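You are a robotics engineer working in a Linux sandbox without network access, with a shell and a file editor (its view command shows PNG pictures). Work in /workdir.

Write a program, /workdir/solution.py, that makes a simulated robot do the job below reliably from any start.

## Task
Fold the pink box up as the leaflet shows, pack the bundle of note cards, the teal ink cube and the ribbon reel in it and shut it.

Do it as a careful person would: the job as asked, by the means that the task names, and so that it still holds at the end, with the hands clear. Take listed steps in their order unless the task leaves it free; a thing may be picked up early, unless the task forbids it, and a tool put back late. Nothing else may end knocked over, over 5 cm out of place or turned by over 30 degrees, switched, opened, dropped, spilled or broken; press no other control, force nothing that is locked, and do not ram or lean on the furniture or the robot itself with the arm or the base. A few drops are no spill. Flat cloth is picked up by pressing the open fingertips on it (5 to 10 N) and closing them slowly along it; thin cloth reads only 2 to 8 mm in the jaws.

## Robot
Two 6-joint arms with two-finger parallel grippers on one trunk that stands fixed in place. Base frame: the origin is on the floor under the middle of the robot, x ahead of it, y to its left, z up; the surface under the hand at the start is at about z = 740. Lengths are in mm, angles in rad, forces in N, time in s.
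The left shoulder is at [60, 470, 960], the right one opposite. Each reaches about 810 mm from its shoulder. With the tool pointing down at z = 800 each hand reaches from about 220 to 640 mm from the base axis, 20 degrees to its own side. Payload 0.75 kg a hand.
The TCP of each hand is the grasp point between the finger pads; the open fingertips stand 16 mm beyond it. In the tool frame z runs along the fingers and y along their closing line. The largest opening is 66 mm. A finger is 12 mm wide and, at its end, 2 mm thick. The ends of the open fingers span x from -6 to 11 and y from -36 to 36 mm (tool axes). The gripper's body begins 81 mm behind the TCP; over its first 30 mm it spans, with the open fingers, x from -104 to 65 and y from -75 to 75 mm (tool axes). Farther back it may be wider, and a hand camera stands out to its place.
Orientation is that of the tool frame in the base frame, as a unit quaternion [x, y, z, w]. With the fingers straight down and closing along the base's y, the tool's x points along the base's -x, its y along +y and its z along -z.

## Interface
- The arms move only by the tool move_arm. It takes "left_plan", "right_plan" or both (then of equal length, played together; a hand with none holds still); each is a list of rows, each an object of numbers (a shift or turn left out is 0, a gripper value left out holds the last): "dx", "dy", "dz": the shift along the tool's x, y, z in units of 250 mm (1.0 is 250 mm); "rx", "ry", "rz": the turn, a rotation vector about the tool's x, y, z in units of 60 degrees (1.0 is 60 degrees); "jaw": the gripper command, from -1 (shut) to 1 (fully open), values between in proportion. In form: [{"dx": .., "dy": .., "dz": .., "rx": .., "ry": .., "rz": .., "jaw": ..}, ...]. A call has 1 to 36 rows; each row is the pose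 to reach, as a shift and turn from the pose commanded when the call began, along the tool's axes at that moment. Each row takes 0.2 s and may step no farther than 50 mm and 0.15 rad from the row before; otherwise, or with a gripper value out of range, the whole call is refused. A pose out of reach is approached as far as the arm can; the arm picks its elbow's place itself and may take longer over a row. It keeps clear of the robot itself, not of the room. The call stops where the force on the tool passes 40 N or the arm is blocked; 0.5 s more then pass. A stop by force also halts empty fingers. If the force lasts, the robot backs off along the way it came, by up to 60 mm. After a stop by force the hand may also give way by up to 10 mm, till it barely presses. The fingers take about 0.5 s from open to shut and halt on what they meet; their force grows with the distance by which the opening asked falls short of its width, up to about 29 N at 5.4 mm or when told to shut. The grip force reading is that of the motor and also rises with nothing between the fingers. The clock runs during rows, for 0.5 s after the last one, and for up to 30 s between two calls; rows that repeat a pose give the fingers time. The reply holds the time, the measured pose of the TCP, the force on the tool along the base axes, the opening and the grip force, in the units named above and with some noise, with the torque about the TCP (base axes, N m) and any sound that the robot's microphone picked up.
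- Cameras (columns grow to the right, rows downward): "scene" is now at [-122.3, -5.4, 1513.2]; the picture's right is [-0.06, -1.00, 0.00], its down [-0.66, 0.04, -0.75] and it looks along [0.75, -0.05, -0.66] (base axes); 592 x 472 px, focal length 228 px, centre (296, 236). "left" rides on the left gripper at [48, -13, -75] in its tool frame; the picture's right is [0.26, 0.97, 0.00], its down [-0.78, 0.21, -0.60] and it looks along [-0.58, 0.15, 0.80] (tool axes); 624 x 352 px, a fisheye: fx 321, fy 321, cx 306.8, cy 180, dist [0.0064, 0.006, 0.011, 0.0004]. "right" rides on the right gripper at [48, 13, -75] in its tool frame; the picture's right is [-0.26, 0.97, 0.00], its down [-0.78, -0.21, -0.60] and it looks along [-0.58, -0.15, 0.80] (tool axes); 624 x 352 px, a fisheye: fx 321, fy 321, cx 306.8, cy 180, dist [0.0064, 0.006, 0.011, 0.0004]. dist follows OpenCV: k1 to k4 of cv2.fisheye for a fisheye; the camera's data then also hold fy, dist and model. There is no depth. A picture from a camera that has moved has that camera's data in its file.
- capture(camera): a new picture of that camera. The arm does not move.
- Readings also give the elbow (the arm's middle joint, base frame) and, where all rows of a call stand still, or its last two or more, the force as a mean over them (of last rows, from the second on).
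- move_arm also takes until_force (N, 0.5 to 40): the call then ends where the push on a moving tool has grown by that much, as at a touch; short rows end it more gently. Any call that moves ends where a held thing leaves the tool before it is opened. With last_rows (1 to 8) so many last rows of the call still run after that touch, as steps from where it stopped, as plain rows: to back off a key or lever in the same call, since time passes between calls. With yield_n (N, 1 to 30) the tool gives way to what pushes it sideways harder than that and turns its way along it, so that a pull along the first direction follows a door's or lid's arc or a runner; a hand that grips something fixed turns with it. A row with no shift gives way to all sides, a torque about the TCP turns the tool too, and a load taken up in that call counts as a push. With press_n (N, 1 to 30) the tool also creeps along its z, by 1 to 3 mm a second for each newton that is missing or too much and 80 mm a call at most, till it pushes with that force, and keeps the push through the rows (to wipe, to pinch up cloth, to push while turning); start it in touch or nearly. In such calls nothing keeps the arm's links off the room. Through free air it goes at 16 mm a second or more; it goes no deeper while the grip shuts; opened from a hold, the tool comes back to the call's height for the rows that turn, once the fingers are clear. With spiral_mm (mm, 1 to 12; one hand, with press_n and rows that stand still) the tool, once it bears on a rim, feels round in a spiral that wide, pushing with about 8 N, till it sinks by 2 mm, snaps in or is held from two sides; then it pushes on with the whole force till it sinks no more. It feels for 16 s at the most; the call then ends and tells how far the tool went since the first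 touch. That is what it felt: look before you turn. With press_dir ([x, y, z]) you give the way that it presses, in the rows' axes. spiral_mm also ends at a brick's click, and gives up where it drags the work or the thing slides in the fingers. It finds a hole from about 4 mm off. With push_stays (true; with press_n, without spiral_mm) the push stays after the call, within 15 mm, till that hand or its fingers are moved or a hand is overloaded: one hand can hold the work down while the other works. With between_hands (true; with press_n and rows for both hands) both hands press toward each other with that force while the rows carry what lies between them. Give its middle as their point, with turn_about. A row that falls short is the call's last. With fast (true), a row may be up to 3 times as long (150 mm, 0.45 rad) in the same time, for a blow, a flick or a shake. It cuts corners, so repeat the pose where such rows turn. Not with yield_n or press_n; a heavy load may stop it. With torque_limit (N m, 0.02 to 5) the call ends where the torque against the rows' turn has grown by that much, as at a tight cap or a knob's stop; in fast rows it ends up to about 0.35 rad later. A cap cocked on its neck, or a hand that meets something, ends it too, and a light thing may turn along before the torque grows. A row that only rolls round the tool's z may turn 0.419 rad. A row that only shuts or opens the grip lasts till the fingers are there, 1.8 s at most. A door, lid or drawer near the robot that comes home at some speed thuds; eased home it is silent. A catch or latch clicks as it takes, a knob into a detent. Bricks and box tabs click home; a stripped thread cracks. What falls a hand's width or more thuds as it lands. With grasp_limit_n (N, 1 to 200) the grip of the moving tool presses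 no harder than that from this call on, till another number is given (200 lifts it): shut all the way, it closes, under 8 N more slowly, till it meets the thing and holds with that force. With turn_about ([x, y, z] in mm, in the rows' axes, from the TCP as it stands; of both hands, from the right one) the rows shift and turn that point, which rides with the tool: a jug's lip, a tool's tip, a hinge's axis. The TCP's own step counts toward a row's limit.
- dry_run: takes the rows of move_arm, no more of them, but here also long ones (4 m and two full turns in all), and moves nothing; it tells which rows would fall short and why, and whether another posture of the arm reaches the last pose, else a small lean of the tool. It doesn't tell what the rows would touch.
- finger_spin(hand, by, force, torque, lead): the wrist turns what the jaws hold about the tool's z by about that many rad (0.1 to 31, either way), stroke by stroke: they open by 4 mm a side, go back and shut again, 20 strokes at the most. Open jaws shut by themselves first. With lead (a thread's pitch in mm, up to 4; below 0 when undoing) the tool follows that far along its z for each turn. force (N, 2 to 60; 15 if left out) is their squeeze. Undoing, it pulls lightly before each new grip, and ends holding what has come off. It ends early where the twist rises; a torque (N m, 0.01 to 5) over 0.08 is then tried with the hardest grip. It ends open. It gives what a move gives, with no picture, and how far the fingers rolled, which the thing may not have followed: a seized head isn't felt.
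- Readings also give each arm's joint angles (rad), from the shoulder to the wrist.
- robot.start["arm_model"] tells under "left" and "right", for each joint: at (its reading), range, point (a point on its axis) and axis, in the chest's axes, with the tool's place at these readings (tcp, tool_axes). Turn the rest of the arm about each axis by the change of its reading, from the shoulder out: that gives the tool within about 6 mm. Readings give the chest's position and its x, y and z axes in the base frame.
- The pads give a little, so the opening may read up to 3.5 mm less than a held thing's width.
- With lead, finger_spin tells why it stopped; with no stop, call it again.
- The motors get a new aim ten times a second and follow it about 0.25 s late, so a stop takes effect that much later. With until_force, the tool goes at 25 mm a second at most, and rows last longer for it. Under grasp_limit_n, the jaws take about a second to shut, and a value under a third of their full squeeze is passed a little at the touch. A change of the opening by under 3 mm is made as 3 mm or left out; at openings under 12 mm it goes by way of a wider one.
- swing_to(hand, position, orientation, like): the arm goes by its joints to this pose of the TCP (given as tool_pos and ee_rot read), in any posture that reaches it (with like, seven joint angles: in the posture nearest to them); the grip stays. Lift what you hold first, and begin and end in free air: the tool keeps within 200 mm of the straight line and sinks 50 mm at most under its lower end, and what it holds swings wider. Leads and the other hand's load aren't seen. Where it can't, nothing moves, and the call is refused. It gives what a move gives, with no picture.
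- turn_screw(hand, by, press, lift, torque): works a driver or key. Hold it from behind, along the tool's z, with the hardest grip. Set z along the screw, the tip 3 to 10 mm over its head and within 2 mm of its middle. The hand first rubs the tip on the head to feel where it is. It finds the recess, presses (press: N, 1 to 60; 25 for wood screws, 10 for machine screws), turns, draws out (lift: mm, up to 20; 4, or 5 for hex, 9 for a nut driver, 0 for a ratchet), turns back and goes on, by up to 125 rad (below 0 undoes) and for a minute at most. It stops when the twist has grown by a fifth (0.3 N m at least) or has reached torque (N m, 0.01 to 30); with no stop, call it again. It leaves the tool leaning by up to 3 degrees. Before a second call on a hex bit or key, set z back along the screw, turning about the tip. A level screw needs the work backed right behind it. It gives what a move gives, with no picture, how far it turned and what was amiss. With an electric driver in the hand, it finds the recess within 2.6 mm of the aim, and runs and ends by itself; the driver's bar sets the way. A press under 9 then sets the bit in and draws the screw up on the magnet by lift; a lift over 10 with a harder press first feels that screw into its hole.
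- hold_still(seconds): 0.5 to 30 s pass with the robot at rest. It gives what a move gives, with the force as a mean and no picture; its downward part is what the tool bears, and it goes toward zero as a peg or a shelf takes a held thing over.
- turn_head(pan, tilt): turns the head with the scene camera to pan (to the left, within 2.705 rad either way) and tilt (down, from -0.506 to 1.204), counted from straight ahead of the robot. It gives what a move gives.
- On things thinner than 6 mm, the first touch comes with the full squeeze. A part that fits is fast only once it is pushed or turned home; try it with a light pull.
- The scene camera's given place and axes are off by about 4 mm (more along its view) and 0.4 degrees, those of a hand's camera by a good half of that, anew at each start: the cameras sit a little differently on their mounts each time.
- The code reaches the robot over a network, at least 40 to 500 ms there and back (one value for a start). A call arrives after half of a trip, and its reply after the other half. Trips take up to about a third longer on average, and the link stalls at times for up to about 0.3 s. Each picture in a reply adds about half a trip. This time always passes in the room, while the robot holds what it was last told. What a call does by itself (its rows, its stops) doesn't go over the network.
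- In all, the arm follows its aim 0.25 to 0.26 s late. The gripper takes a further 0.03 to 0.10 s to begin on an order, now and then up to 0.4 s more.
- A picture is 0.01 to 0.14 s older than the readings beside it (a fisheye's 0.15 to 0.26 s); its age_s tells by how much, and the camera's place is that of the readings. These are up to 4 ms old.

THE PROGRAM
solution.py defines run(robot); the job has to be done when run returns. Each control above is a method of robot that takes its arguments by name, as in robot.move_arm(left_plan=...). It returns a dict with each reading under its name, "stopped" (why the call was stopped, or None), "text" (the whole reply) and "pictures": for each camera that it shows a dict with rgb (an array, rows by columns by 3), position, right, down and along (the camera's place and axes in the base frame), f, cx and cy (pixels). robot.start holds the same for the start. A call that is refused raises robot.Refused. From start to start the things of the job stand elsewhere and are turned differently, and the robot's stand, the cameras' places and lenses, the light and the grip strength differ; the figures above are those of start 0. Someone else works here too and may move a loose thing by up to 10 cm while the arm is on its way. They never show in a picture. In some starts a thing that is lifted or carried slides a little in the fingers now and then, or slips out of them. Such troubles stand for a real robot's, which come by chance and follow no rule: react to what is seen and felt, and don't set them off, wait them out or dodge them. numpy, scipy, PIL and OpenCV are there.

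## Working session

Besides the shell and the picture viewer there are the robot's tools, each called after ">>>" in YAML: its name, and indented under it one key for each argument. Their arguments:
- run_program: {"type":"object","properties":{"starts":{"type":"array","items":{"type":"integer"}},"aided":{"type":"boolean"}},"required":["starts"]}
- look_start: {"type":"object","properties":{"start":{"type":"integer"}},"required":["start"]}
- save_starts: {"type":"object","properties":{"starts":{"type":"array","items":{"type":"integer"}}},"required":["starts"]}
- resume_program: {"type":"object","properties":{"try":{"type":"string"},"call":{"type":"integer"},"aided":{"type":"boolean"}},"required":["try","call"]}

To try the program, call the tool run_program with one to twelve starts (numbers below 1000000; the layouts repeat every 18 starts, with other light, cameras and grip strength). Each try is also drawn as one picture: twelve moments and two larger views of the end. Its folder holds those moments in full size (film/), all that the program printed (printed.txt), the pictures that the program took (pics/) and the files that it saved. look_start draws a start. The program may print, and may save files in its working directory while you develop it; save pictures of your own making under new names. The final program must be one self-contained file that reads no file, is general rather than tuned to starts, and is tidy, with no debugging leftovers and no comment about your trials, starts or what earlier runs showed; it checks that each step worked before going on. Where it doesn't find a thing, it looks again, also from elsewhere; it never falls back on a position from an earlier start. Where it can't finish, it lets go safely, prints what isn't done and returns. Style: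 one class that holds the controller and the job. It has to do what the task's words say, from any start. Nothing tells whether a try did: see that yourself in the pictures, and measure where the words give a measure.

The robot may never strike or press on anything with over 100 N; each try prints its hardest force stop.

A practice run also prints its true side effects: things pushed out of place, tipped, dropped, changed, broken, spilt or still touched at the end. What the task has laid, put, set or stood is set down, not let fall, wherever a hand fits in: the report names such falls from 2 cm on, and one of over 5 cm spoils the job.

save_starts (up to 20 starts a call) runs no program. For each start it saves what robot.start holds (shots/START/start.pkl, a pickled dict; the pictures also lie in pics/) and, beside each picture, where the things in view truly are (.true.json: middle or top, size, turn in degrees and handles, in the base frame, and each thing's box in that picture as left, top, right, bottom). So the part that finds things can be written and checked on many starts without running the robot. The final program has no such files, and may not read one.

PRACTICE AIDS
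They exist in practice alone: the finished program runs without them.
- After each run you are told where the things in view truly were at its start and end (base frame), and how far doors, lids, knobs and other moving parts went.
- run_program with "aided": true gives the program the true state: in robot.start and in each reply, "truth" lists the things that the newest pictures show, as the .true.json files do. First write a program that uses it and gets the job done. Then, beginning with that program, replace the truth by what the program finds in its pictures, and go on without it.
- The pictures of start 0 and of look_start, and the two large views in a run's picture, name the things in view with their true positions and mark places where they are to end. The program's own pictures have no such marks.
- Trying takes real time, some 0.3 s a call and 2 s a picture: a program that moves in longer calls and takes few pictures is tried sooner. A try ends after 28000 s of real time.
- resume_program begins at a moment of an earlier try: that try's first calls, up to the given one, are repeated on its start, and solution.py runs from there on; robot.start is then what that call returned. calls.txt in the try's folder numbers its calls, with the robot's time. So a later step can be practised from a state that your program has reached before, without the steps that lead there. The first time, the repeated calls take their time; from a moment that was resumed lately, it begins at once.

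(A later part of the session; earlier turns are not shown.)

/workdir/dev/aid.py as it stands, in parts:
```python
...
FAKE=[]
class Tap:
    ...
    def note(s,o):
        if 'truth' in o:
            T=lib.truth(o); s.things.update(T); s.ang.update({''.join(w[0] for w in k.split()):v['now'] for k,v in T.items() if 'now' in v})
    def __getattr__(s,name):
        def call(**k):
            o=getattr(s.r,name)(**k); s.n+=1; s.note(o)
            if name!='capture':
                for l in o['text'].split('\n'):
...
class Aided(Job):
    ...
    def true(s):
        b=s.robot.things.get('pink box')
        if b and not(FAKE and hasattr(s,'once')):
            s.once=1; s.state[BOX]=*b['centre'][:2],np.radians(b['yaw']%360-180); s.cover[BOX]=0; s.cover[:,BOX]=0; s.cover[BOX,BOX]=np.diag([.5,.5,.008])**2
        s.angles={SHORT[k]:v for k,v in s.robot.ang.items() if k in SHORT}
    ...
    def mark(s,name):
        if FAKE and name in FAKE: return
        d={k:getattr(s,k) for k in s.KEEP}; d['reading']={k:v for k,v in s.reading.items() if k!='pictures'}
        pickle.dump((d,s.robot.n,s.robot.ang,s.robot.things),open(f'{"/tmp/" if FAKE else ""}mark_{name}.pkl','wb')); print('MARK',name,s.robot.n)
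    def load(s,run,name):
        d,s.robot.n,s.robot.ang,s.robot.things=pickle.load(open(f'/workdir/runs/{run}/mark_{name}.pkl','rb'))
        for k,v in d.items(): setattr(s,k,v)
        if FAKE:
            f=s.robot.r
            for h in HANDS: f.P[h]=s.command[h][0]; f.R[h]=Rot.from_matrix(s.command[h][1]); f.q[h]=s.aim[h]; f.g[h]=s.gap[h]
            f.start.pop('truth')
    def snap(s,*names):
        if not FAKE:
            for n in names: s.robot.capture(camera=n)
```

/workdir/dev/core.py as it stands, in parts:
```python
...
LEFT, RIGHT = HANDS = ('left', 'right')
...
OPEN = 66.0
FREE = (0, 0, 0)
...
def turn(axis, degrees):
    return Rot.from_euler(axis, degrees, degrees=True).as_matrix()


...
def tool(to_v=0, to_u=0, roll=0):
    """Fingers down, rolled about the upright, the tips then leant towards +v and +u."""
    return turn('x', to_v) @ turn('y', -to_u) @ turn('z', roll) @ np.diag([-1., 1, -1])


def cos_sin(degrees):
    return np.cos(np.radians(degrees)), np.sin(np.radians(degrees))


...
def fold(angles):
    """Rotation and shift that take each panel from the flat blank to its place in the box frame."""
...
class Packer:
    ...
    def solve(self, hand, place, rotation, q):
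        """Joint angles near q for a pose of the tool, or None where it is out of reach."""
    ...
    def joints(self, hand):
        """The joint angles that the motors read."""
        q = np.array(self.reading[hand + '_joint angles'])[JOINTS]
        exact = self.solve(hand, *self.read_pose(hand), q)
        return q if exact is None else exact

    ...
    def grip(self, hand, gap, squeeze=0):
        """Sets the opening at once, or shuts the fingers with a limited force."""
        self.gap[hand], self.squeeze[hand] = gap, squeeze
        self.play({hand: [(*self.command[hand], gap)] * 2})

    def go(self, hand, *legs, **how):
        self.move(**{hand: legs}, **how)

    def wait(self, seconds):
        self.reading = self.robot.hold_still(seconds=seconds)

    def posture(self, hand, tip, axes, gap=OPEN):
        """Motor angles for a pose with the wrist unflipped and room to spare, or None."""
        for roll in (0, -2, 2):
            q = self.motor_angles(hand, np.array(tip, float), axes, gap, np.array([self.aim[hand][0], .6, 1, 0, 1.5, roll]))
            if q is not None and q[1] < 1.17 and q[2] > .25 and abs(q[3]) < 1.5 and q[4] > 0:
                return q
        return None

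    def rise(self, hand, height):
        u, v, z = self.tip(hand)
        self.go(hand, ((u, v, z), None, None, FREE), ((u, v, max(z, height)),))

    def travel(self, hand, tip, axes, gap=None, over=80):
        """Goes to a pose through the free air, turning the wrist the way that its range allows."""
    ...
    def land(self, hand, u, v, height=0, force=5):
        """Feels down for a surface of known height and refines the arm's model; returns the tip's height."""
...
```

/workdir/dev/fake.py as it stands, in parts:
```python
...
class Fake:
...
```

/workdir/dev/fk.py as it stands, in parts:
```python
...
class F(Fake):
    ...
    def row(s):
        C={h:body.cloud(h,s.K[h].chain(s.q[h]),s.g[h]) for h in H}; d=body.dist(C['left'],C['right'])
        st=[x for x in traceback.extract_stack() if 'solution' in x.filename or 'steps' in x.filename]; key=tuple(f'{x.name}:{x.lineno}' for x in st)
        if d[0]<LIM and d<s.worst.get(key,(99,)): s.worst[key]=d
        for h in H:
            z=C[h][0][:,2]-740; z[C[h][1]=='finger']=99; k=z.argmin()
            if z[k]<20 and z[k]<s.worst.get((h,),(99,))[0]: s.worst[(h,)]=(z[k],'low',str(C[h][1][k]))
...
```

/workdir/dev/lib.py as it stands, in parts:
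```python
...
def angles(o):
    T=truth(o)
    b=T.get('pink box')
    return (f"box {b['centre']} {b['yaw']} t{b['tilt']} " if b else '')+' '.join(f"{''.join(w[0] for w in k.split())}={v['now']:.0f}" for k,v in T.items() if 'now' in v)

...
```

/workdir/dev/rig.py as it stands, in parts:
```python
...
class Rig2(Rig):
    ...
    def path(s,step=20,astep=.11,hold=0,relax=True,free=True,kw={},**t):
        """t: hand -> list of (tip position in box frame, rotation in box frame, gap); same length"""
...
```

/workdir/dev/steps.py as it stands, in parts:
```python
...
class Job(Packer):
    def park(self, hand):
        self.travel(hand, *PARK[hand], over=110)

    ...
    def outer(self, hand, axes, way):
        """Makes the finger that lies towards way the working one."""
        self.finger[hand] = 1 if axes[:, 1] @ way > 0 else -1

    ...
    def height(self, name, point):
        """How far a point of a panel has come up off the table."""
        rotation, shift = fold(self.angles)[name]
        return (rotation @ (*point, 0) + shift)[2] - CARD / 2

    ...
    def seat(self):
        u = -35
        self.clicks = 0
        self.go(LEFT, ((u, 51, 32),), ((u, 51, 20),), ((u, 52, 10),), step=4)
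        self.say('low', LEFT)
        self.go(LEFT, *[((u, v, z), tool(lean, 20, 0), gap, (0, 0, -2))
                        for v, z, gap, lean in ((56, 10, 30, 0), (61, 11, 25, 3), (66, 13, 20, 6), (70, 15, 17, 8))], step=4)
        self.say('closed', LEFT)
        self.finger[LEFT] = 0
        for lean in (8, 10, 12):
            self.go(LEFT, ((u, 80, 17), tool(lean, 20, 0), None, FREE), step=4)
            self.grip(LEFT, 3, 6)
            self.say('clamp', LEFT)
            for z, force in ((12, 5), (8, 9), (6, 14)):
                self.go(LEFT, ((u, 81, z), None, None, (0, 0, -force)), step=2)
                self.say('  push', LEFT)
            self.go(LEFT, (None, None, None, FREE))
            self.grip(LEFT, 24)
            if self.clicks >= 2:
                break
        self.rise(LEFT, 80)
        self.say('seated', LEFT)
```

```bash
cd /workdir; python3 - <<'E'
s=open('dev/steps.py').read()
a=s.index("        self.go(LEFT, *[((u, v, z), tool(lean, 20, 0), gap, (0, 0, -2))")
s=s[:a]+'''        self.go(LEFT, *[((u, v, z), tool(lean, 20, 0), gap, (0, 0, -1))
                        for v, z, gap, lean in ((56, 10, 30, -2), (61, 11, 24, 0), (66, 12, 18, 2), (70, 13, 14, 3))], step=4)
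        self.say('closed', LEFT)
        self.finger[LEFT] = 0
        for lean in (6, 8, 10):
            self.grip(LEFT, 9, 20)
            self.go(LEFT, ((u, 78.5, 15), tool(3, 20, 0), None, (0, 0, -.1)), step=4)
            self.say('clamp', LEFT)
            self.grip(LEFT, 9, 8)
            for z, force in ((13, 5), (9, 10), (6, 15)):
                self.go(LEFT, ((u, 79.5, z), tool(lean, 20, 0), None, (0, 0, -force)), step=2)
                self.say('  push', LEFT)
            self.go(LEFT, (None, None, None, FREE))
            if self.clicks >= 2:
                break
        self.grip(LEFT, 24)
        self.rise(LEFT, 80)
        self.say('seated', LEFT)
'''
open('dev/steps.py','w').write(s)
E
cat > solution.py <<'E'
import sys; sys.path.insert(0,'/workdir/dev')
from aid import *
L,R=HANDS
class G(Aided):
    def say(s,t,*h):
        super().say(t,*h)
        q=s.joints(L); qc=s.solve(L,*s.command[L],q)
        print('        jerr',((q-s.aim[L])*1e3).round(),'cmd-meas',((qc-q)*1e3).round(),'gf',s.reading['left_gripper_force'])
def run(robot):
    g=G(robot); g.load('063_start5','half'); print(g.lead[L]*1e3)
    g.seat(); g.true()
    g.travel(L,(-30,76,75),tool(-3,10,90),0)
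    g.go(L,((-30,76,62),))
    for f in (8,20):
        g.go(L,((-30,76,56),None,None,(0,0,-f)),step=2); g.say('press',L)
    g.rise(L,90); g.say('up',L); g.park(L); g.rise(R,90); g.mark('rolled')
E
python3 dev/fk.py 5
```

```text
fake done 34 calls 64 s
```

>>> resume_program:
  try: "063_start5"
  call: 240
  aided: true

```text
start 5: the program ran to its end; ended at 766 s after 19 calls; force stops 0; side effects: none; picture: runs/068_start5/film.png
truly, at the start (base frame, mm): pink box middle [409.0, -114.0, 741.0], turned -176.0 degrees; bundle of note cards middle [460.0, 163.0, 757.0], turned -86.0 degrees; pink box inside top [409.0, -116.0, 743.0], turned -176.0 degrees; teal ink cube middle [369.0, 157.0, 757.0], turned -86.0 degrees; ribbon reel middle [293.0, 151.0, 757.0], turned -86.0 degrees; order board middle [383.0, 158.0, 744.0], turned -86.0 degrees; folded yellow t-shirt middle [381.0, 411.0, 792.0], turned -90.0 degrees; pink box inner wall middle [398.0, 53.0, 741.0], turned to -0.0 degrees (shut 90.0, open 0.0); folded yellow t-shirt middle [387.0, 405.0, 771.0], turned -89.0 degrees; pink box wall top middle [400.0, 23.0, 741.0], turned to -0.0 degrees (shut 90.0, open 0.0); pink box right side middle [291.0, -122.0, 741.0], turned to 0.0 degrees (shut 90.0, open 0.0); pink box right front ear middle [284.0, -15.0, 741.0], turned to -0.0 degrees (shut 90.0, open 0.0); folded yellow t-shirt middle [390.0, 409.0, 750.0], turned -91.0 degrees; pink box front wall middle [402.0, -6.0, 741.0], turned to -0.0 degrees (shut 90.0, open 0.0); pink box right back ear middle [298.0, -230.0, 741.0], turned to 0.0 degrees (shut 90.0, open 0.0); pink box left front ear middle [520.0, 1.0, 741.0], turned to -0.0 degrees (shut 90.0, open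 0.0)
truly, at the end (base frame, mm): pink box middle [352.0, -94.0, 741.0], turned 179.0 degrees; bundle of note cards middle [460.0, 163.0, 757.0], turned -86.0 degrees; pink box inside top [352.0, -96.0, 743.0], turned 179.0 degrees; teal ink cube middle [369.0, 157.0, 757.0], turned -86.0 degrees; ribbon reel middle [293.0, 151.0, 757.0], turned -86.0 degrees; pink box left back ear middle [413.0, -176.0, 769.0], turned to 86.1 degrees (shut 90.0, open 0.0); pink box left side middle [444.0, -96.0, 768.0], turned to 88.9 degrees (shut 90.0, open 0.0); pink box right back ear middle [288.0, -173.0, 768.0], turned to 86.4 degrees (shut 90.0, open 0.0); pink box back wall middle [350.0, -203.0, 742.0], turned to 0.0 degrees (shut 90.0, open 0.0); pink box wall top middle [354.0, -16.0, 795.0], turned to 82.3 degrees (shut 90.0, open 0.0); pink box inner wall middle [354.0, -20.0, 769.0], turned to 96.9 degrees (shut 90.0, open 0.0); pink box right side middle [260.0, -92.0, 768.0], turned to 89.5 degrees (shut 90.0, open 0.0); pink box front wall middle [354.0, -12.0, 768.0], turned to 89.5 degrees (shut 90.0, open 0.0); pink box left front ear middle [416.0, -17.0, 769.0], turned to 89.6 degrees (shut 90.0, open 0.0); pink box right front ear middle [291.0, -15.0, 768.0], turned to 89.6 degrees (shut 90.0, open 0.0); pink box lid middle [348.0, -306.0, 742.0], turned to -0.0 degrees (shut 90.0, open 0.0)
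truly, parts that move: pink box inner wall turns from 90 (shut) to 0 (open) degrees: -0 at the start, -0 to 109.3 on the way, 96.9 at the end; pink box wall top turns from 90 (shut) to 0 (open) degrees: -0 at the start, -0 to 97.1 on the way, 82.3 at the end; pink box right side turns from 90 (shut) to 0 (open) degrees: 0 at the start, 0 to 90 on the way, 89.5 at the end; pink box right front ear turns from 90 (shut) to 0 (open) degrees: -0 at the start, -0 to 92.7 on the way, 89.6 at the end; pink box front wall turns from 90 (shut) to 0 (open) degrees: -0 at the start, -0 to 90.6 on the way, 89.5 at the end; pink box right back ear turns from 90 (shut) to 0 (open) degrees: 0 at the start, 0 to 86.5 on the way, 86.4 at the end; pink box left front ear turns from 90 (shut) to 0 (open) degrees: -0 at the start, -0 to 93.1 on the way, 89.6 at the end; pink box left back ear turns from 90 (shut) to 0 (open) degrees: 86.2 at the start, 86.1 to 86.2 on the way, 86.1 at the end
[[-1.2  8.7  4.7  2.2 -5.9 -6.3]
 [-2.5  9.   1.1  8.8 -6.9 -6.7]]
low | l -36 51 10 e -1 -1 0 F -2 1 5 g36.7 | 353 -94 741 -1  iw=57 wt=97 rs=90 rfe=90 fw=89 rbe=86 lfe=90 lbe=86 ls=90
        jerr [ 1. -1.  2.  2. -3. -3.] cmd-meas [-3. 11.  5. -1. -4.  0.] gf 1.0
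closed | l -36 69 10 e -1 -1 -3 F -3 6 3 g15.0 | 352 -94 741 -1  iw=102 wt=71 ls=89
        jerr [ 3.  8. -5.  0.  0.  2.] cmd-meas [ -2.  -1.  -1.  -1.  -4. -12.] gf 5.6
clamp | l -36 78 11 e -1 -0 -4 F 7 -20 -10 g8.8 | 352 -94 742 -1  iw=109 fw=90
        jerr [  2.  14. -13.   3.  10.  -4.] cmd-meas [ -5. -52.  18.  -0. -19.  -3.] gf 16.1
  push | l -36 79 11 e -1 -1 -2 F -6 13 5 g9.9 | 352 -94 741 -1  iw=106 wt=75
        jerr [ 2.  4.  1.  1. -4.  2.] cmd-meas [ -2.   8.  -3.   4.   0. -12.] gf 9.3
  push | l -36 78 10 e -1 -1 1 F 2 -7 13 g9.5 | 352 -94 741 -1  iw=102 wt=78
        jerr [ 1. -3.  2.  6. -3. -5.] cmd-meas [-3. 21.  4.  8. -7.  2.] gf 9.5
  !! 248 heard: click, click
  push | l -36 78 6 e -1 -1 -0 F 3 -5 14 g9.9 | 352 -94 741 -1  iw=101 wt=80
        jerr [ 1. -2.  3.  6. -6.  5.] cmd-meas [-2. 26.  6. 16. -4. -8.] gf 8.3
seated | l -35 80 78 e 0 -1 -2 F 5 -12 0 g23.8 | 352 -94 741 -1  iw=100
        jerr [-1.  8. -9.  2.  3. -4.] cmd-meas [ -1. -24.   8.   2.  -9.  -3.] gf 0.0
press | l -30 77 57 e 0 1 1 F 2 -2 12 g0.0 | 352 -94 741 -1  
        jerr [ 1. -6.  8. -6. -4.  5.] cmd-meas [-1. 18.  4.  6. -8. -4.] gf 22.6
press | l -30 77 57 e 0 1 1 F 3 -5 16 g0.0 | 352 -94 741 -1  iw=98 wt=81
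        jerr [-0. -5.  7. -3. -2.  3.] cmd-meas [-2. 27. 13. 13. -4. -6.] gf 22.6
up | l -30 78 90 e -1 1 -0 F -2 3 -1 g0.0 | 352 -94 741 -1  
        jerr [-1. -3.  6.  2. -1.  1.] cmd-meas [ -1. -17.  -4.   2.  -8.  -4.] gf 22.6
MARK rolled 259
```

```bash
cd /workdir; ls -t dev/v | head -40; ls runs | head -30; ls runs/068_start5/film
```

```text
a.png
all.png
m.png
b.png
002_start4
003_start0
004_start0
005_start4
006_start4
007_start12
007_start4
008_start4
009_start4
010_start4
011_start4
012_start4
013_start4
014_start4
015_start10
015_start17
016_start4
017_start4
018_start4
019_start4
020_start4
021_start5
022_start5
023_start1
024_start1
025_start1
026_start4
027_start4
028_start1
029_start10
00_705s.png
01_705s.png
02_705s.png
03_746s.png
04_746s.png
05_746s.png
06_746s.png
07_746s.png
08_746s.png
09_766s.png
10_766s.png
11_766s.png
```

View /workdir/runs/068_start5/film.png

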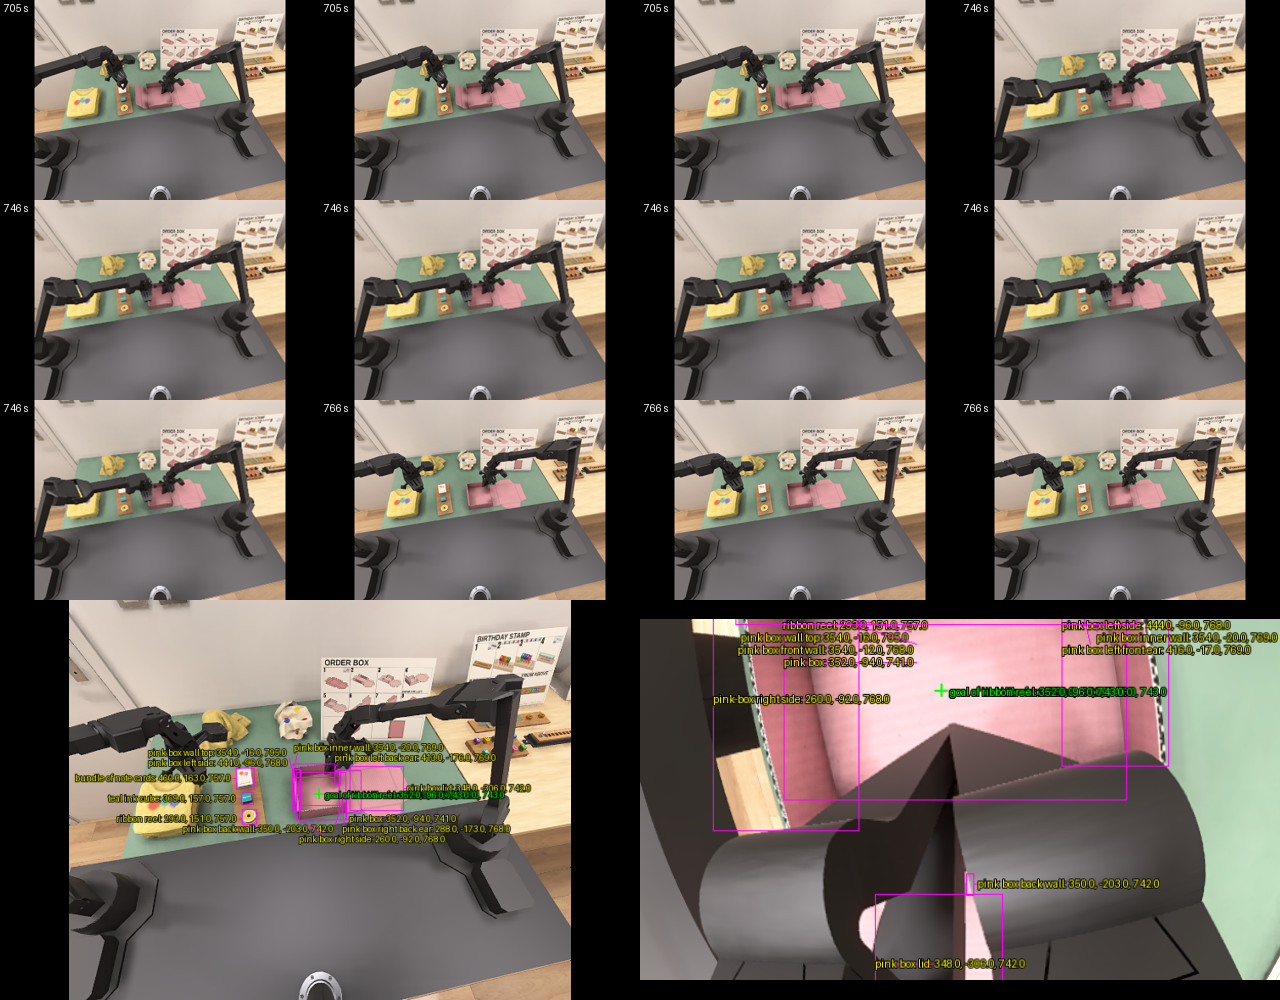

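```bash
cd /workdir; python3 - <<'E'
s=open('dev/core.py').read()
s=s.replace("""                row = re.search(r'row (\\d+)', why)
                if 'left the tool' in why and row and not any(self.squeeze.values()):
""","""                row = re.search(r'row (\\d+) \\((\\w+) hand', why)
                if 'left the tool' in why and row and not self.squeeze[row[2]]:
""")
open('dev/core.py','w').write(s)
s=open('dev/steps.py').read()
s+='''
    def steady(self):
        """The left hand takes the tray by its front wall and keeps it down."""
        self.true()
        self.finger[LEFT] = 0
        self.travel(LEFT, (0, 78, 75), tool(0, 15, 0), 36)
        self.go(LEFT, ((0, 78, 30),), step=10)
        self.grip(LEFT, 9, 25)
        self.go(LEFT, (None, None, None, (0, 0, -10)))

    def back(self):
        self.true()
        axes = tool(14, 0, 0)
        self.outer(RIGHT, axes, (0, -1, 0))
        self.travel(RIGHT, (0, -345, 25), axes, OPEN)
        low = self.land(RIGHT, 0, -342, force=3)
        self.go(RIGHT, ((0, -331, low), None, None, (0, 3, -2)), step=3)
        self.say('touch', RIGHT)

        def leg(a):
            c, s = cos_sin(a)
            radius = 251.4 - np.interp(a, (0, 10, 30, 60), (2, 5, 15, 28))
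            return (0, -81.6 - radius * c, low + radius * s), None, None, (0, np.interp(a, (5, 30), (4, 1)), 0)

        for part in ((1, 2, 3), (5, 7, 10), (15, 20, 30), range(40, 111, 10)):
            self.go(RIGHT, *map(leg, part), step=3 if part[0] < 10 else 10)
            self.say('  up', RIGHT)
        self.wait(6)
        self.go(RIGHT, *[leg(a)[:3] + (FREE,) for a in range(100, 39, -10)])
        self.go(RIGHT, ((0, -300, 170),))
        self.say('back', RIGHT)

    def wing(self, su, top=155, lean=25):
        self.true()
        self.finger[RIGHT] = 0
        base = {name: self.angles[name] for name in ('back', 'lid')}

        def pose(swing, out=0):
            rotation, shift = fold({**base, ('wing', su): swing})['wing', su]
            c, s = cos_sin(np.interp(swing, (70, 140), (0, lean)))
            z = rotation @ (-su * s, c, 0)
            y = rotation[:, 2]
            return rotation @ (su * 122, -254, 0) + shift - out * z, np.array([np.cross(y, z), y, z]).T

        self.travel(RIGHT, *pose(0, 50), 40, over=self.height('flap', (0, -333)) + 25)
        self.go(RIGHT, pose(0), step=10)
        self.say('at', RIGHT)
        self.grip(RIGHT, 3, 5)
        for part in (np.linspace(10, 90, 9), np.linspace(100, 130, 4), np.linspace(135, top, 4)):
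            self.go(RIGHT, *map(pose, part))
            self.say('   ', RIGHT)
        self.snap('scene')
        self.wait(6)
        self.go(RIGHT, *map(pose, (140, 120, 100, 90)))
        self.grip(RIGHT, 20)
        self.go(RIGHT, pose(90, 100))
        self.say('wing')
'''
open('dev/steps.py','w').write(s)
E
cat > solution.py <<'E'
import sys; sys.path.insert(0,'/workdir/dev')
from aid import *
L,R=HANDS
def run(robot):
    g=Aided(robot); g.load('068_start5','rolled')
    g.travel(R,(170,-100,110),tool(0,60,180),66); g.snap('right')
    g.steady(); g.back(); g.mark('back')
    if FAKE: g.robot.ang.update(bw=45,l=-3)
    g.wing(1); g.wing(-1); g.mark('wings')
E
python3 dev/fk.py 5
```

```text
fake done 0 calls 0 s[('run', 6)] the right hand cannot reach [ 170 -100  110]
```

```bash
cd /workdir; sed -i 's/(170,-100,110),tool(0,60,180)/(170,-130,110),tool(0,45,0)/' solution.py; python3 dev/fk.py 5
```

```text
run:7 back:267 2 fore finger
run:7 back:270 4 wrist finger
fake done 22 calls 60 s[('run', 9), ('wing', 291)] the right hand cannot reach [  58. -196.  132.]
```

```bash
cd /workdir; cat > /tmp/t.py <<'E'
import sys; sys.path.insert(0,'/workdir/dev')
from aid import *
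from fake import Fake
FAKE.append(1)
g=Aided(Fake(5)); g.load('068_start5','rolled'); g.true()
print(g.arm[RIGHT]['range'].T)
for b in (45,60,75,88):
  for su in (1,-1):
    for sg in (1,-1):
        base=dict(back=b,lid=-3)
        def pose(swing, out=0,lean=25):
            rotation, shift = fold({**base, ('wing', su): swing})['wing', su]
            c, s = cos_sin(np.interp(swing, (70, 140), (0, lean)))
            z = rotation @ (-su * s, c, 0)
            y = sg*rotation[:, 2]
            return rotation @ (su * 122, -254, 0) + shift - out * z, np.array([np.cross(y, z), y, z]).T
        out=[]
        for w in (0,50,100,130,160):
            q=g.posture(RIGHT,*pose(w),3); out.append('None' if q is None else ' '.join(f'{x:.1f}' for x in q[2:]))
        print(b,su,sg,' | '.join(out))
E
python3 /tmp/t.py
```

```text
[[-3.1 -1.8  0.  -3.1 -1.8 -3.1]
 [ 3.1  1.2  3.1  3.1  2.2  3.1]]
45 1 1 1.8 1.0 1.1 -0.6 | 1.9 1.0 1.0 -1.4 | 2.0 0.8 0.9 -2.1 | 2.2 0.8 0.6 -2.6 | 2.4 1.5 0.5 2.5
45 1 -1 1.9 1.0 1.1 2.5 | 1.9 1.0 1.0 1.7 | 2.0 0.8 0.9 1.0 | 2.2 0.8 0.6 0.6 | 2.4 1.5 0.5 -0.6
45 -1 1 2.8 1.2 0.9 -0.9 | 2.7 1.2 0.9 0.1 | 2.5 0.9 0.8 1.3 | 2.3 0.7 1.0 2.0 | 2.2 0.7 1.2 2.3
45 -1 -1 2.8 1.2 0.9 2.2 | 2.7 1.2 0.9 -3.0 | 2.5 0.9 0.8 -1.8 | 2.3 0.7 1.0 -1.1 | 2.2 0.7 1.2 -0.8
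60 1 1 1.8 0.7 1.0 -0.2 | 1.8 0.6 1.0 -1.0 | 1.8 0.4 0.9 -1.6 | 2.0 0.2 0.7 -1.8 | 2.3 0.4 0.3 -2.5
60 1 -1 1.8 0.7 1.0 3.0 | 1.8 0.7 1.0 2.1 | 1.8 0.4 0.9 1.5 | 2.0 0.2 0.7 1.3 | 2.3 0.4 0.3 0.6
60 -1 1 2.6 0.8 0.7 -0.1 | 2.5 0.7 0.7 0.9 | 2.3 0.4 0.8 2.0 | 2.1 0.4 1.1 2.5 | 2.1 0.5 1.2 2.8
60 -1 -1 None | 2.5 0.7 0.7 -2.2 | 2.3 0.4 0.8 -1.1 | 2.1 0.4 1.1 -0.6 | 2.1 0.5 1.2 -0.4
75 1 1 1.6 0.3 1.1 0.3 | 1.5 0.3 1.1 -0.5 | 1.6 0.1 1.1 -1.2 | 1.7 -0.2 1.0 -1.4 | 2.0 -0.3 0.6 -1.8
75 1 -1 1.6 0.3 1.1 -2.9 | 1.6 0.3 1.1 2.6 | 1.6 0.1 1.1 1.9 | 1.7 -0.2 1.0 1.7 | 2.0 -0.3 0.6 1.3
75 -1 1 2.4 0.3 0.8 0.6 | 2.3 0.3 0.8 1.5 | 2.0 0.1 1.0 2.5 | 1.8 0.2 1.3 2.9 | 1.8 0.3 1.3 -3.1
75 -1 -1 2.4 0.3 0.8 -2.5 | 2.3 0.2 0.8 -1.6 | 2.0 0.1 1.0 -0.6 | 1.8 0.2 1.3 -0.2 | 1.8 0.3 1.3 0.1
88 1 1 1.3 0.1 1.3 0.5 | 1.3 0.1 1.3 -0.3 | 1.2 -0.1 1.4 -1.0 | 1.4 -0.3 1.3 -1.3 | 1.8 -0.5 0.9 -1.7
88 1 -1 1.3 0.1 1.3 -2.6 | 1.3 0.1 1.3 2.9 | 1.3 -0.1 1.4 2.1 | 1.5 -0.3 1.3 1.8 | 1.8 -0.5 0.9 1.4
88 -1 1 2.1 0.0 1.0 1.0 | 2.0 0.0 1.0 1.8 | 1.8 -0.0 1.3 2.7 | None | 1.6 0.2 1.5 -2.8
88 -1 -1 2.1 0.0 1.0 -2.2 | 2.0 0.0 1.0 -1.3 | 1.7 -0.0 1.3 -0.4 | 1.5 0.0 1.5 -0.0 | 1.6 0.2 1.5 0.3
```

```bash
cd /workdir; python3 - <<'E'
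s=open('dev/steps.py').read()
s=s.replace("""            y = rotation[:, 2]
""","""            y = -su * rotation[:, 2]
""")
a=s.index("    def steady(self):"); b=s.index("    def back(self):")
s=s[:a]+'''    def steady(self):
        """The left hand keeps the tray down by its front wall."""
        self.true()
        self.finger[LEFT] = 0
        self.travel(LEFT, (0, 78, 80), tool(-35, 15, 0), 0)
        z = self.land(LEFT, 0, 78, 57)
        self.go(LEFT, ((0, 78, z), None, None, (0, 0, -20)))

'''+s[b:]
s=s.replace("range(40, 111, 10)","range(40, 101, 10)").replace("range(100, 39, -10)","range(90, 39, -10)")
open('dev/steps.py','w').write(s)
E
python3 dev/fk.py 5
```

```text
fake done 38 calls 104 s
```

>>> resume_program:
  try: "068_start5"
  call: 259
  aided: true

```text
start 5: the program crashed; ended at 830 s after 20 calls; force stops 1, the hardest at 40 N; side effects: order box roll is still touched; picture: runs/069_start5/film.png
truly, at the start (base frame, mm): pink box middle [409.0, -114.0, 741.0], turned -176.0 degrees; bundle of note cards middle [460.0, 163.0, 757.0], turned -86.0 degrees; pink box inside top [409.0, -116.0, 743.0], turned -176.0 degrees; teal ink cube middle [369.0, 157.0, 757.0], turned -86.0 degrees; ribbon reel middle [293.0, 151.0, 757.0], turned -86.0 degrees; order board middle [383.0, 158.0, 744.0], turned -86.0 degrees; folded yellow t-shirt middle [381.0, 411.0, 792.0], turned -90.0 degrees; pink box inner wall middle [398.0, 53.0, 741.0], turned to -0.0 degrees (shut 90.0, open 0.0); folded yellow t-shirt middle [387.0, 405.0, 771.0], turned -89.0 degrees; pink box wall top middle [400.0, 23.0, 741.0], turned to -0.0 degrees (shut 90.0, open 0.0); pink box right side middle [291.0, -122.0, 741.0], turned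 to 0.0 degrees (shut 90.0, open 0.0); pink box right front ear middle [284.0, -15.0, 741.0], turned to -0.0 degrees (shut 90.0, open 0.0); folded yellow t-shirt middle [390.0, 409.0, 750.0], turned -91.0 degrees; pink box front wall middle [402.0, -6.0, 741.0], turned to -0.0 degrees (shut 90.0, open 0.0); pink box right back ear middle [298.0, -230.0, 741.0], turned to 0.0 degrees (shut 90.0, open 0.0); pink box left front ear middle [520.0, 1.0, 741.0], turned to -0.0 degrees (shut 90.0, open 0.0)
truly, at the end (base frame, mm): pink box middle [351.0, -90.0, 742.0], turned 179.0 degrees; bundle of note cards middle [460.0, 163.0, 757.0], turned -86.0 degrees; pink box inside top [351.0, -92.0, 743.0], turned 179.0 degrees; teal ink cube middle [369.0, 157.0, 757.0], turned -86.0 degrees; ribbon reel middle [293.0, 151.0, 757.0], turned -86.0 degrees; pink box wall top middle [352.0, -12.0, 795.0], turned to 82.8 degrees (shut 90.0, open 0.0); pink box front wall middle [352.0, -8.0, 768.0], turned to 89.6 degrees (shut 90.0, open 0.0); pink box inner wall middle [352.0, -15.0, 769.0], turned to 96.3 degrees (shut 90.0, open 0.0); pink box right front ear middle [290.0, -11.0, 768.0], turned to 89.6 degrees (shut 90.0, open 0.0); pink box left front ear middle [415.0, -12.0, 769.0], turned to 89.6 degrees (shut 90.0, open 0.0); pink box left lid wing middle [456.0, -306.0, 743.0], turned to 0.2 degrees (shut 90.0, open 0.0); pink box right side middle [260.0, -89.0, 768.0], turned to 89.5 degrees (shut 90.0, open 0.0); pink box left side middle [443.0, -91.0, 768.0], turned to 88.9 degrees (shut 90.0, open 0.0); pink box lid flap middle [347.0, -400.0, 744.0], turned to 0.3 degrees (shut 90.0, open 0.0); pink box lid middle [349.0, -301.0, 743.0], turned to 1.1 degrees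 (shut 90.0, open 0.0); order board middle [383.0, 158.0, 744.0], turned -86.0 degrees
truly, parts that move: pink box inner wall turns from 90 (shut) to 0 (open) degrees: -0 at the start, -0 to 109.3 on the way, 96.3 at the end; pink box wall top turns from 90 (shut) to 0 (open) degrees: -0 at the start, -0 to 97.1 on the way, 82.8 at the end; pink box right side turns from 90 (shut) to 0 (open) degrees: 0 at the start, 0 to 90 on the way, 89.5 at the end; pink box right front ear turns from 90 (shut) to 0 (open) degrees: -0 at the start, -0 to 92.7 on the way, 89.6 at the end; pink box front wall turns from 90 (shut) to 0 (open) degrees: -0 at the start, -0 to 90.6 on the way, 89.6 at the end; pink box right back ear turns from 90 (shut) to 0 (open) degrees: 0 at the start, 0 to 86.5 on the way, 86.3 at the end; pink box left front ear turns from 90 (shut) to 0 (open) degrees: -0 at the start, -0 to 93.1 on the way, 89.6 at the end; pink box left back ear turns from 90 (shut) to 0 (open) degrees: 86.2 at the start, 86 to 86.2 on the way, 86 at the end
[land l -1.4] [land r 0.5] touch | r -1 -331 2 e -1 -0 1 F -5 -5 -8 g66.0 | 351 -93 743 -1 t1 iw=97 wt=82 rs=90 rfe=90 fw=90 rbe=86 lfe=90 lbe=86 ls=89
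  up | r -1 -330 14 e -1 -1 0 F 0 -6 -9 g66.0 | 351 -92 742 -1  l=2
  up | r -1 -325 44 e -1 -1 0 F -2 -7 -10 g66.0 | 351 -91 741 -1  l=6
  up | r 1 -286 118 e 1 0 -1 F 0 -0 -10 g66.0 | 352 -90 742 -1  l=1
  up | r -0 -42 221 e -0 1 1 F -10 -12 -5 g66.0 | 352 -90 742 -1  
back | r -1 -302 167 e -1 -2 -3 F -4 -3 -4 g66.0 | 352 -90 742 -1  
MARK back 277
  !! 279 stopped in row 2 (right hand): the force on the tool passed its limit at 40 N (the readings are from after the stop); the commanded pose is now the me
Traceback (most recent call last):
  File "solution.py", line 9, in run
    g.wing(1); g.wing(-1); g.mark('wings')
    ~~~~~~^^^
  File "/workdir/dev/steps.py", line 285, in wing
    self.travel(RIGHT, *pose(0, 50), 40, over=self.height('flap', (0, -333)) + 25)
    ~~~~~~~~~~~^^^^^^^^^^^^^^^^^^^^^^^^^^^^^^^^^^^^^^^^^^^^^^^^^^^^^^^^^^^^^^^^^^^
  File "/workdir/dev/core.py", line 336, in travel
    self.go(hand, *legs, (tip, axes), step=35, dwell=2)
    ~~~~~~~^^^^^^^^^^^^^^^^^^^^^^^^^^^^^^^^^^^^^^^^^^^^
  File "/workdir/dev/core.py", line 306, in go
    self.move(**{hand: legs}, **how)
    ~~~~~~~~~^^^^^^^^^^^^^^^^^^^^^^^
  File "/workdir/dev/core.py", line 257, in move
    self.play(plans)
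    ~~~~~~~~~^^^^^^^
  File "/workdir/dev/core.py", line 298, in play
    raise Trouble(why or 'a pose was out of reach')
core.Trouble: stopped in row 2 (right hand): the force on the tool passed its limit at 40 N (the readings are from after the stop); the commanded pose is now the measured one
```

```bash
cd /workdir; ls runs/069_start5/pics; python3 -c "
import cv2,glob
im=cv2.imread(sorted(glob.glob('runs/069_start5/pics/*right.png'))[-1]); print(im.shape)
cv2.imwrite('dev/v/a.png',cv2.resize(im,None,fx=2.2,fy=2.2,interpolation=cv2.INTER_CUBIC))"
```

```text
317_right.json
317_right.png
(352, 624, 3)
```

View /workdir/dev/v/a.png

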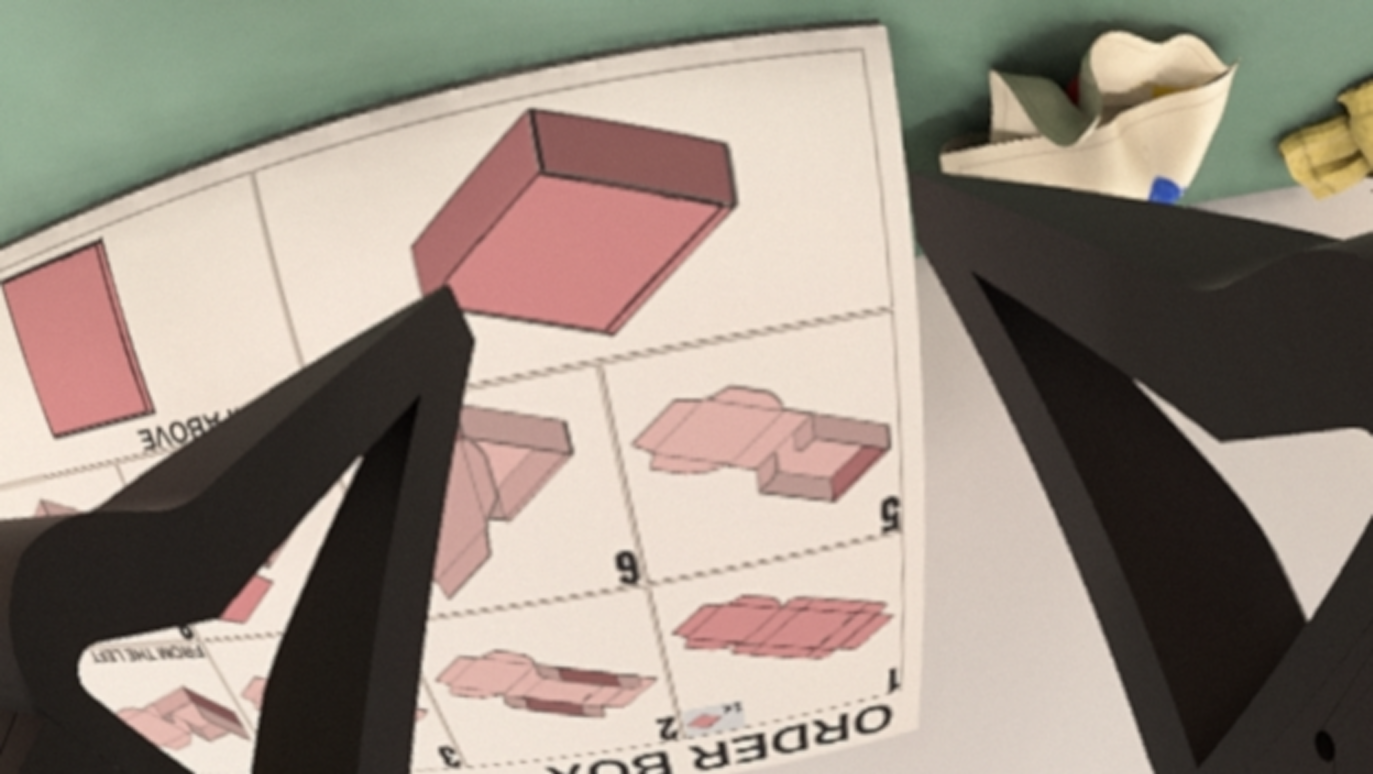

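```bash
cd /workdir; python3 - <<'E'
s=open('dev/steps.py').read()
s=s.replace("np.interp(a, (0, 10, 30, 60), (2, 5, 15, 28))","np.interp(a, (0, 3, 10, 30, 60), (2, 5, 14, 26, 32))")
open('dev/steps.py','w').write(s)
E
cat > solution.py <<'E'
import sys; sys.path.insert(0,'/workdir/dev')
from aid import *
L,R=HANDS
def run(robot):
    g=Aided(robot); g.load('068_start5','rolled')
    g.park(R); g.snap('scene')
    g.steady(); g.back(); g.snap('scene'); g.say('back'); g.mark('back')
    if FAKE: g.robot.ang.update(bw=45,l=-3)
    if g.robot.ang['bw']>25:
        g.wing(1); g.wing(-1); g.mark('wings')
E
python3 dev/fk.py 5
```

```text
fake done 39 calls 103 s
```

>>> resume_program:
  try: "068_start5"
  call: 259
  aided: true

```text
start 5: the program ran to its end; ended at 820 s after 20 calls; force stops 0; side effects: order box roll is still touched; picture: runs/070_start5/film.png
truly, at the start (base frame, mm): pink box middle [409.0, -114.0, 741.0], turned -176.0 degrees; bundle of note cards middle [460.0, 163.0, 757.0], turned -86.0 degrees; pink box inside top [409.0, -116.0, 743.0], turned -176.0 degrees; teal ink cube middle [369.0, 157.0, 757.0], turned -86.0 degrees; ribbon reel middle [293.0, 151.0, 757.0], turned -86.0 degrees; order board middle [383.0, 158.0, 744.0], turned -86.0 degrees; folded yellow t-shirt middle [381.0, 411.0, 792.0], turned -90.0 degrees; pink box inner wall middle [398.0, 53.0, 741.0], turned to -0.0 degrees (shut 90.0, open 0.0); folded yellow t-shirt middle [387.0, 405.0, 771.0], turned -89.0 degrees; pink box wall top middle [400.0, 23.0, 741.0], turned to -0.0 degrees (shut 90.0, open 0.0); pink box right side middle [291.0, -122.0, 741.0], turned to 0.0 degrees (shut 90.0, open 0.0); pink box right front ear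 middle [284.0, -15.0, 741.0], turned to -0.0 degrees (shut 90.0, open 0.0); folded yellow t-shirt middle [390.0, 409.0, 750.0], turned -91.0 degrees; pink box front wall middle [402.0, -6.0, 741.0], turned to -0.0 degrees (shut 90.0, open 0.0); pink box right back ear middle [298.0, -230.0, 741.0], turned to 0.0 degrees (shut 90.0, open 0.0); pink box left front ear middle [520.0, 1.0, 741.0], turned to -0.0 degrees (shut 90.0, open 0.0)
truly, at the end (base frame, mm): pink box middle [353.0, -89.0, 741.0], turned 179.0 degrees; bundle of note cards middle [460.0, 163.0, 757.0], turned -86.0 degrees; pink box inside top [353.0, -91.0, 743.0], turned 179.0 degrees; teal ink cube middle [369.0, 157.0, 757.0], turned -86.0 degrees; ribbon reel middle [293.0, 151.0, 757.0], turned -86.0 degrees; pink box wall top middle [354.0, -11.0, 795.0], turned to 82.8 degrees (shut 90.0, open 0.0); pink box front wall middle [354.0, -8.0, 768.0], turned to 89.9 degrees (shut 90.0, open 0.0); pink box inner wall middle [354.0, -15.0, 769.0], turned to 96.4 degrees (shut 90.0, open 0.0); pink box lid flap middle [348.0, -330.0, 899.0], turned to 1.4 degrees (shut 90.0, open 0.0); pink box right front ear middle [292.0, -10.0, 768.0], turned to 89.6 degrees (shut 90.0, open 0.0); pink box left front ear middle [417.0, -12.0, 769.0], turned to 89.7 degrees (shut 90.0, open 0.0); pink box right side middle [261.0, -88.0, 768.0], turned to 89.5 degrees (shut 90.0, open 0.0); pink box left side middle [445.0, -91.0, 768.0], turned to 88.9 degrees (shut 90.0, open 0.0); pink box lid middle [349.0, -268.0, 822.0], turned to 27.3 degrees (shut 90.0, open 0.0); pink box left lid wing middle [456.0, -272.0, 825.0], turned to 0.2 degrees (shut 90.0, open 0.0); order board middle [383.0, 158.0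, 744.0], turned -86.0 degrees
truly, parts that move: pink box inner wall turns from 90 (shut) to 0 (open) degrees: -0 at the start, -0 to 96.9 on the way, 96.4 at the end; pink box wall top turns from 90 (shut) to 0 (open) degrees: -0 at the start, -0 to 82.8 on the way, 82.8 at the end; pink box right side turns from 90 (shut) to 0 (open) degrees: 0 at the start, 0 to 89.5 on the way, 89.5 at the end; pink box right front ear turns from 90 (shut) to 0 (open) degrees: -0 at the start, -0 to 89.6 on the way, 89.6 at the end; pink box front wall turns from 90 (shut) to 0 (open) degrees: -0 at the start, -0 to 89.9 on the way, 89.9 at the end; pink box right back ear turns from 90 (shut) to 0 (open) degrees: 0 at the start, 0 to 87.1 on the way, 86.7 at the end; pink box left front ear turns from 90 (shut) to 0 (open) degrees: -0 at the start, -0 to 89.7 on the way, 89.7 at the end; pink box left back ear turns from 90 (shut) to 0 (open) degrees: 86.1 at the start, 86.1 to 86.7 on the way, 86.4 at the end
[land l -1.3] [land r 0.2] touch | r 1 -331 2 e 1 0 2 F -2 -4 -7 g66.0 | 352 -94 744 -1 t2 iw=97 wt=82 rs=90 rfe=90 fw=90 rbe=86 lfe=90 bw=-2 lbe=86 ls=89
  up | r 0 -328 15 e 0 -1 1 F 0 -7 -10 g66.0 | 352 -92 741 -2  l=2
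  up | r 2 -322 42 e 2 -7 0 F -1 -14 -8 g66.0 | 352 -90 741 -1  l=10
  up | r 1 -279 115 e 1 -2 2 F 1 -4 -8 g66.0 | 353 -89 741 -1  l=26 lf=4
  up | r 1 -44 216 e 1 -1 -0 F -5 -8 -0 g66.0 | 353 -89 742 -1  l=56
back | r 0 -300 170 e 0 -0 0 F -3 0 -2 g66.0 | 353 -89 741 -1  l=27 lf=1
back | 353 -89 741 -1  
MARK back 279
```

```bash
cd /workdir; python3 - <<'E'
s=open('dev/aid.py').read()
s=s.replace("""if 'now' in v})
""","""if 'now' in v})
            if 'pink box lid' in T and 'pink box back wall' not in T and 'pink box' in T:
                b=T['pink box']; p=(np.array(T['pink box lid']['centre'])-(*b['centre'][:2],740))@turn('z',b['yaw']-180); a=np.radians(np.arange(0,100,.5)); l=np.radians(s.ang['l'])
                s.ang['bw']=np.degrees(a[np.hypot(-81.6-53.2*np.cos(a)-76.85*np.cos(a+l)-p[1],1.5+53.2*np.sin(a)+76.85*np.sin(a+l)-p[2]).argmin()])
""")
open('dev/aid.py','w').write(s)
E
cat > solution.py <<'E'
import sys; sys.path.insert(0,'/workdir/dev')
from aid import *
L,R=HANDS
def run(robot):
    g=Aided(robot); g.load('070_start5','back')
    g.snap('scene'); g.say('back')
    if FAKE: g.robot.ang.update(bw=24,l=27)
    g.wing(1); g.wing(-1); g.snap('scene'); g.say('end'); g.mark('wings')
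E
python3 dev/fk.py 5
```

```text
fake done 22 calls 59 s
```

>>> resume_program:
  try: "070_start5"
  call: 279
  aided: true

```text
start 5: the program crashed; ended at 825 s after 2 calls; force stops 0; side effects: order box roll is still touched; order box flap is still touched; picture: runs/071_start5/film.png
truly, at the start (base frame, mm): pink box middle [409.0, -114.0, 741.0], turned -176.0 degrees; bundle of note cards middle [460.0, 163.0, 757.0], turned -86.0 degrees; pink box inside top [409.0, -116.0, 743.0], turned -176.0 degrees; teal ink cube middle [369.0, 157.0, 757.0], turned -86.0 degrees; ribbon reel middle [293.0, 151.0, 757.0], turned -86.0 degrees; order board middle [383.0, 158.0, 744.0], turned -86.0 degrees; folded yellow t-shirt middle [381.0, 411.0, 792.0], turned -90.0 degrees; pink box inner wall middle [398.0, 53.0, 741.0], turned to -0.0 degrees (shut 90.0, open 0.0); folded yellow t-shirt middle [387.0, 405.0, 771.0], turned -89.0 degrees; pink box wall top middle [400.0, 23.0, 741.0], turned to -0.0 degrees (shut 90.0, open 0.0); pink box right side middle [291.0, -122.0, 741.0], turned to 0.0 degrees (shut 90.0, open 0.0); pink box right front ear middle [284.0, -15.0, 741.0], turned to -0.0 degrees (shut 90.0, open 0.0); folded yellow t-shirt middle [390.0, 409.0, 750.0], turned -91.0 degrees; pink box front wall middle [402.0, -6.0, 741.0], turned to -0.0 degrees (shut 90.0, open 0.0); pink box right back ear middle [298.0, -230.0, 741.0], turned to 0.0 degrees (shut 90.0, open 0.0); pink box left front ear middle [520.0, 1.0, 741.0], turned to -0.0 degrees (shut 90.0, open 0.0)
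truly, at the end (base frame, mm): pink box middle [354.0, -88.0, 746.0], turned 178.0 degrees; bundle of note cards middle [460.0, 163.0, 757.0], turned -86.0 degrees; pink box inside top [354.0, -90.0, 748.0], turned 178.0 degrees; teal ink cube middle [369.0, 157.0, 757.0], turned -86.0 degrees; ribbon reel middle [293.0, 151.0, 757.0], turned -86.0 degrees; pink box wall top middle [359.0, -11.0, 799.0], turned to 82.8 degrees (shut 90.0, open 0.0); pink box lid flap middle [352.0, -343.0, 877.0], turned to 3.0 degrees (shut 90.0, open 0.0); pink box inner wall middle [358.0, -14.0, 774.0], turned to 96.4 degrees (shut 90.0, open 0.0); pink box right front ear middle [295.0, -8.0, 776.0], turned to 89.9 degrees (shut 90.0, open 0.0); pink box left front ear middle [420.0, -12.0, 770.0], turned to 90.3 degrees (shut 90.0, open 0.0); pink box lid middle [350.0, -275.0, 805.0], turned to 42.0 degrees (shut 90.0, open 0.0); pink box right side middle [263.0, -85.0, 777.0], turned to 89.5 degrees (shut 90.0, open 0.0); pink box left side middle [447.0, -91.0, 768.0], turned to 88.9 degrees (shut 90.0, open 0.0); pink box left lid wing middle [457.0, -281.0, 802.0], turned to 0.2 degrees (shut 90.0, open 0.0); order board middle [383.0, 158.0, 744.0], turned -86.0 degrees; pink box right back ear middle [290.0, -166.0, 776.0], turned to 86.7 degrees (shut 90.0, open 0.0)
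truly, parts that move: pink box inner wall turns from 90 (shut) to 0 (open) degrees: -0 at the start, -0 to 96.9 on the way, 96.4 at the end; pink box wall top turns from 90 (shut) to 0 (open) degrees: -0 at the start, -0 to 82.8 on the way, 82.8 at the end; pink box right side turns from 90 (shut) to 0 (open) degrees: 0 at the start, 0 to 89.5 on the way, 89.5 at the end; pink box right front ear turns from 90 (shut) to 0 (open) degrees: -0 at the start, -0 to 89.9 on the way, 89.9 at the end; pink box front wall turns from 90 (shut) to 0 (open) degrees: -0 at the start, -0 to -0 on the way, -0 at the end; pink box right back ear turns from 90 (shut) to 0 (open) degrees: 0 at the start, 0 to 87.1 on the way, 86.7 at the end; pink box left front ear turns from 90 (shut) to 0 (open) degrees: -0 at the start, -0 to 90.3 on the way, 90.3 at the end; pink box left back ear turns from 90 (shut) to 0 (open) degrees: 86.1 at the start, 86.1 to 86.7 on the way, 86.4 at the end
back | 353 -89 741 -1  iw=96 wt=83 rs=90 rfe=90 fw=90 rbe=87 lfe=90 l=27 bw=-2 lf=1 lbe=86 ls=89
  !! 281 stopped in row 21 (right hand): the arm was blocked (hand on something outside); the commanded pose is now the measured one
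Traceback (most recent call last):
  File "solution.py", line 8, in run
    g.wing(1); g.wing(-1); g.snap('scene'); g.say('end'); g.mark('wings')
    ~~~~~~^^^
  File "/workdir/dev/steps.py", line 285, in wing
    self.travel(RIGHT, *pose(0, 50), 40, over=self.height('flap', (0, -333)) + 25)
    ~~~~~~~~~~~^^^^^^^^^^^^^^^^^^^^^^^^^^^^^^^^^^^^^^^^^^^^^^^^^^^^^^^^^^^^^^^^^^^
  File "/workdir/dev/core.py", line 336, in travel
    self.go(hand, *legs, (tip, axes), step=35, dwell=2)
    ~~~~~~~^^^^^^^^^^^^^^^^^^^^^^^^^^^^^^^^^^^^^^^^^^^^
  File "/workdir/dev/core.py", line 306, in go
    self.move(**{hand: legs}, **how)
    ~~~~~~~~~^^^^^^^^^^^^^^^^^^^^^^^
  File "/workdir/dev/core.py", line 257, in move
    self.play(plans)
    ~~~~~~~~~^^^^^^^
  File "/workdir/dev/core.py", line 298, in play
    raise Trouble(why or 'a pose was out of reach')
core.Trouble: stopped in row 21 (right hand): the arm was blocked (hand on something outside); the commanded pose is now the measured one
```

```bash
cd /workdir; python3 - <<'E'
s=open('dev/aid.py').read()
s=s.replace("""        for k,v in d.items(): setattr(s,k,v)
""","""        for k,v in d.items(): setattr(s,k,v)
        if not FAKE: s.robot.note(s.robot.start)
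""")
open('dev/aid.py','w').write(s)
E
sed -i "s/    g.wing(1); g.wing(-1)/    assert g.robot.ang['bw']>10\n    g.wing(1); g.wing(-1)/" solution.py;  python3 dev/fk.py 5
```

```text
fake done 22 calls 59 s
```

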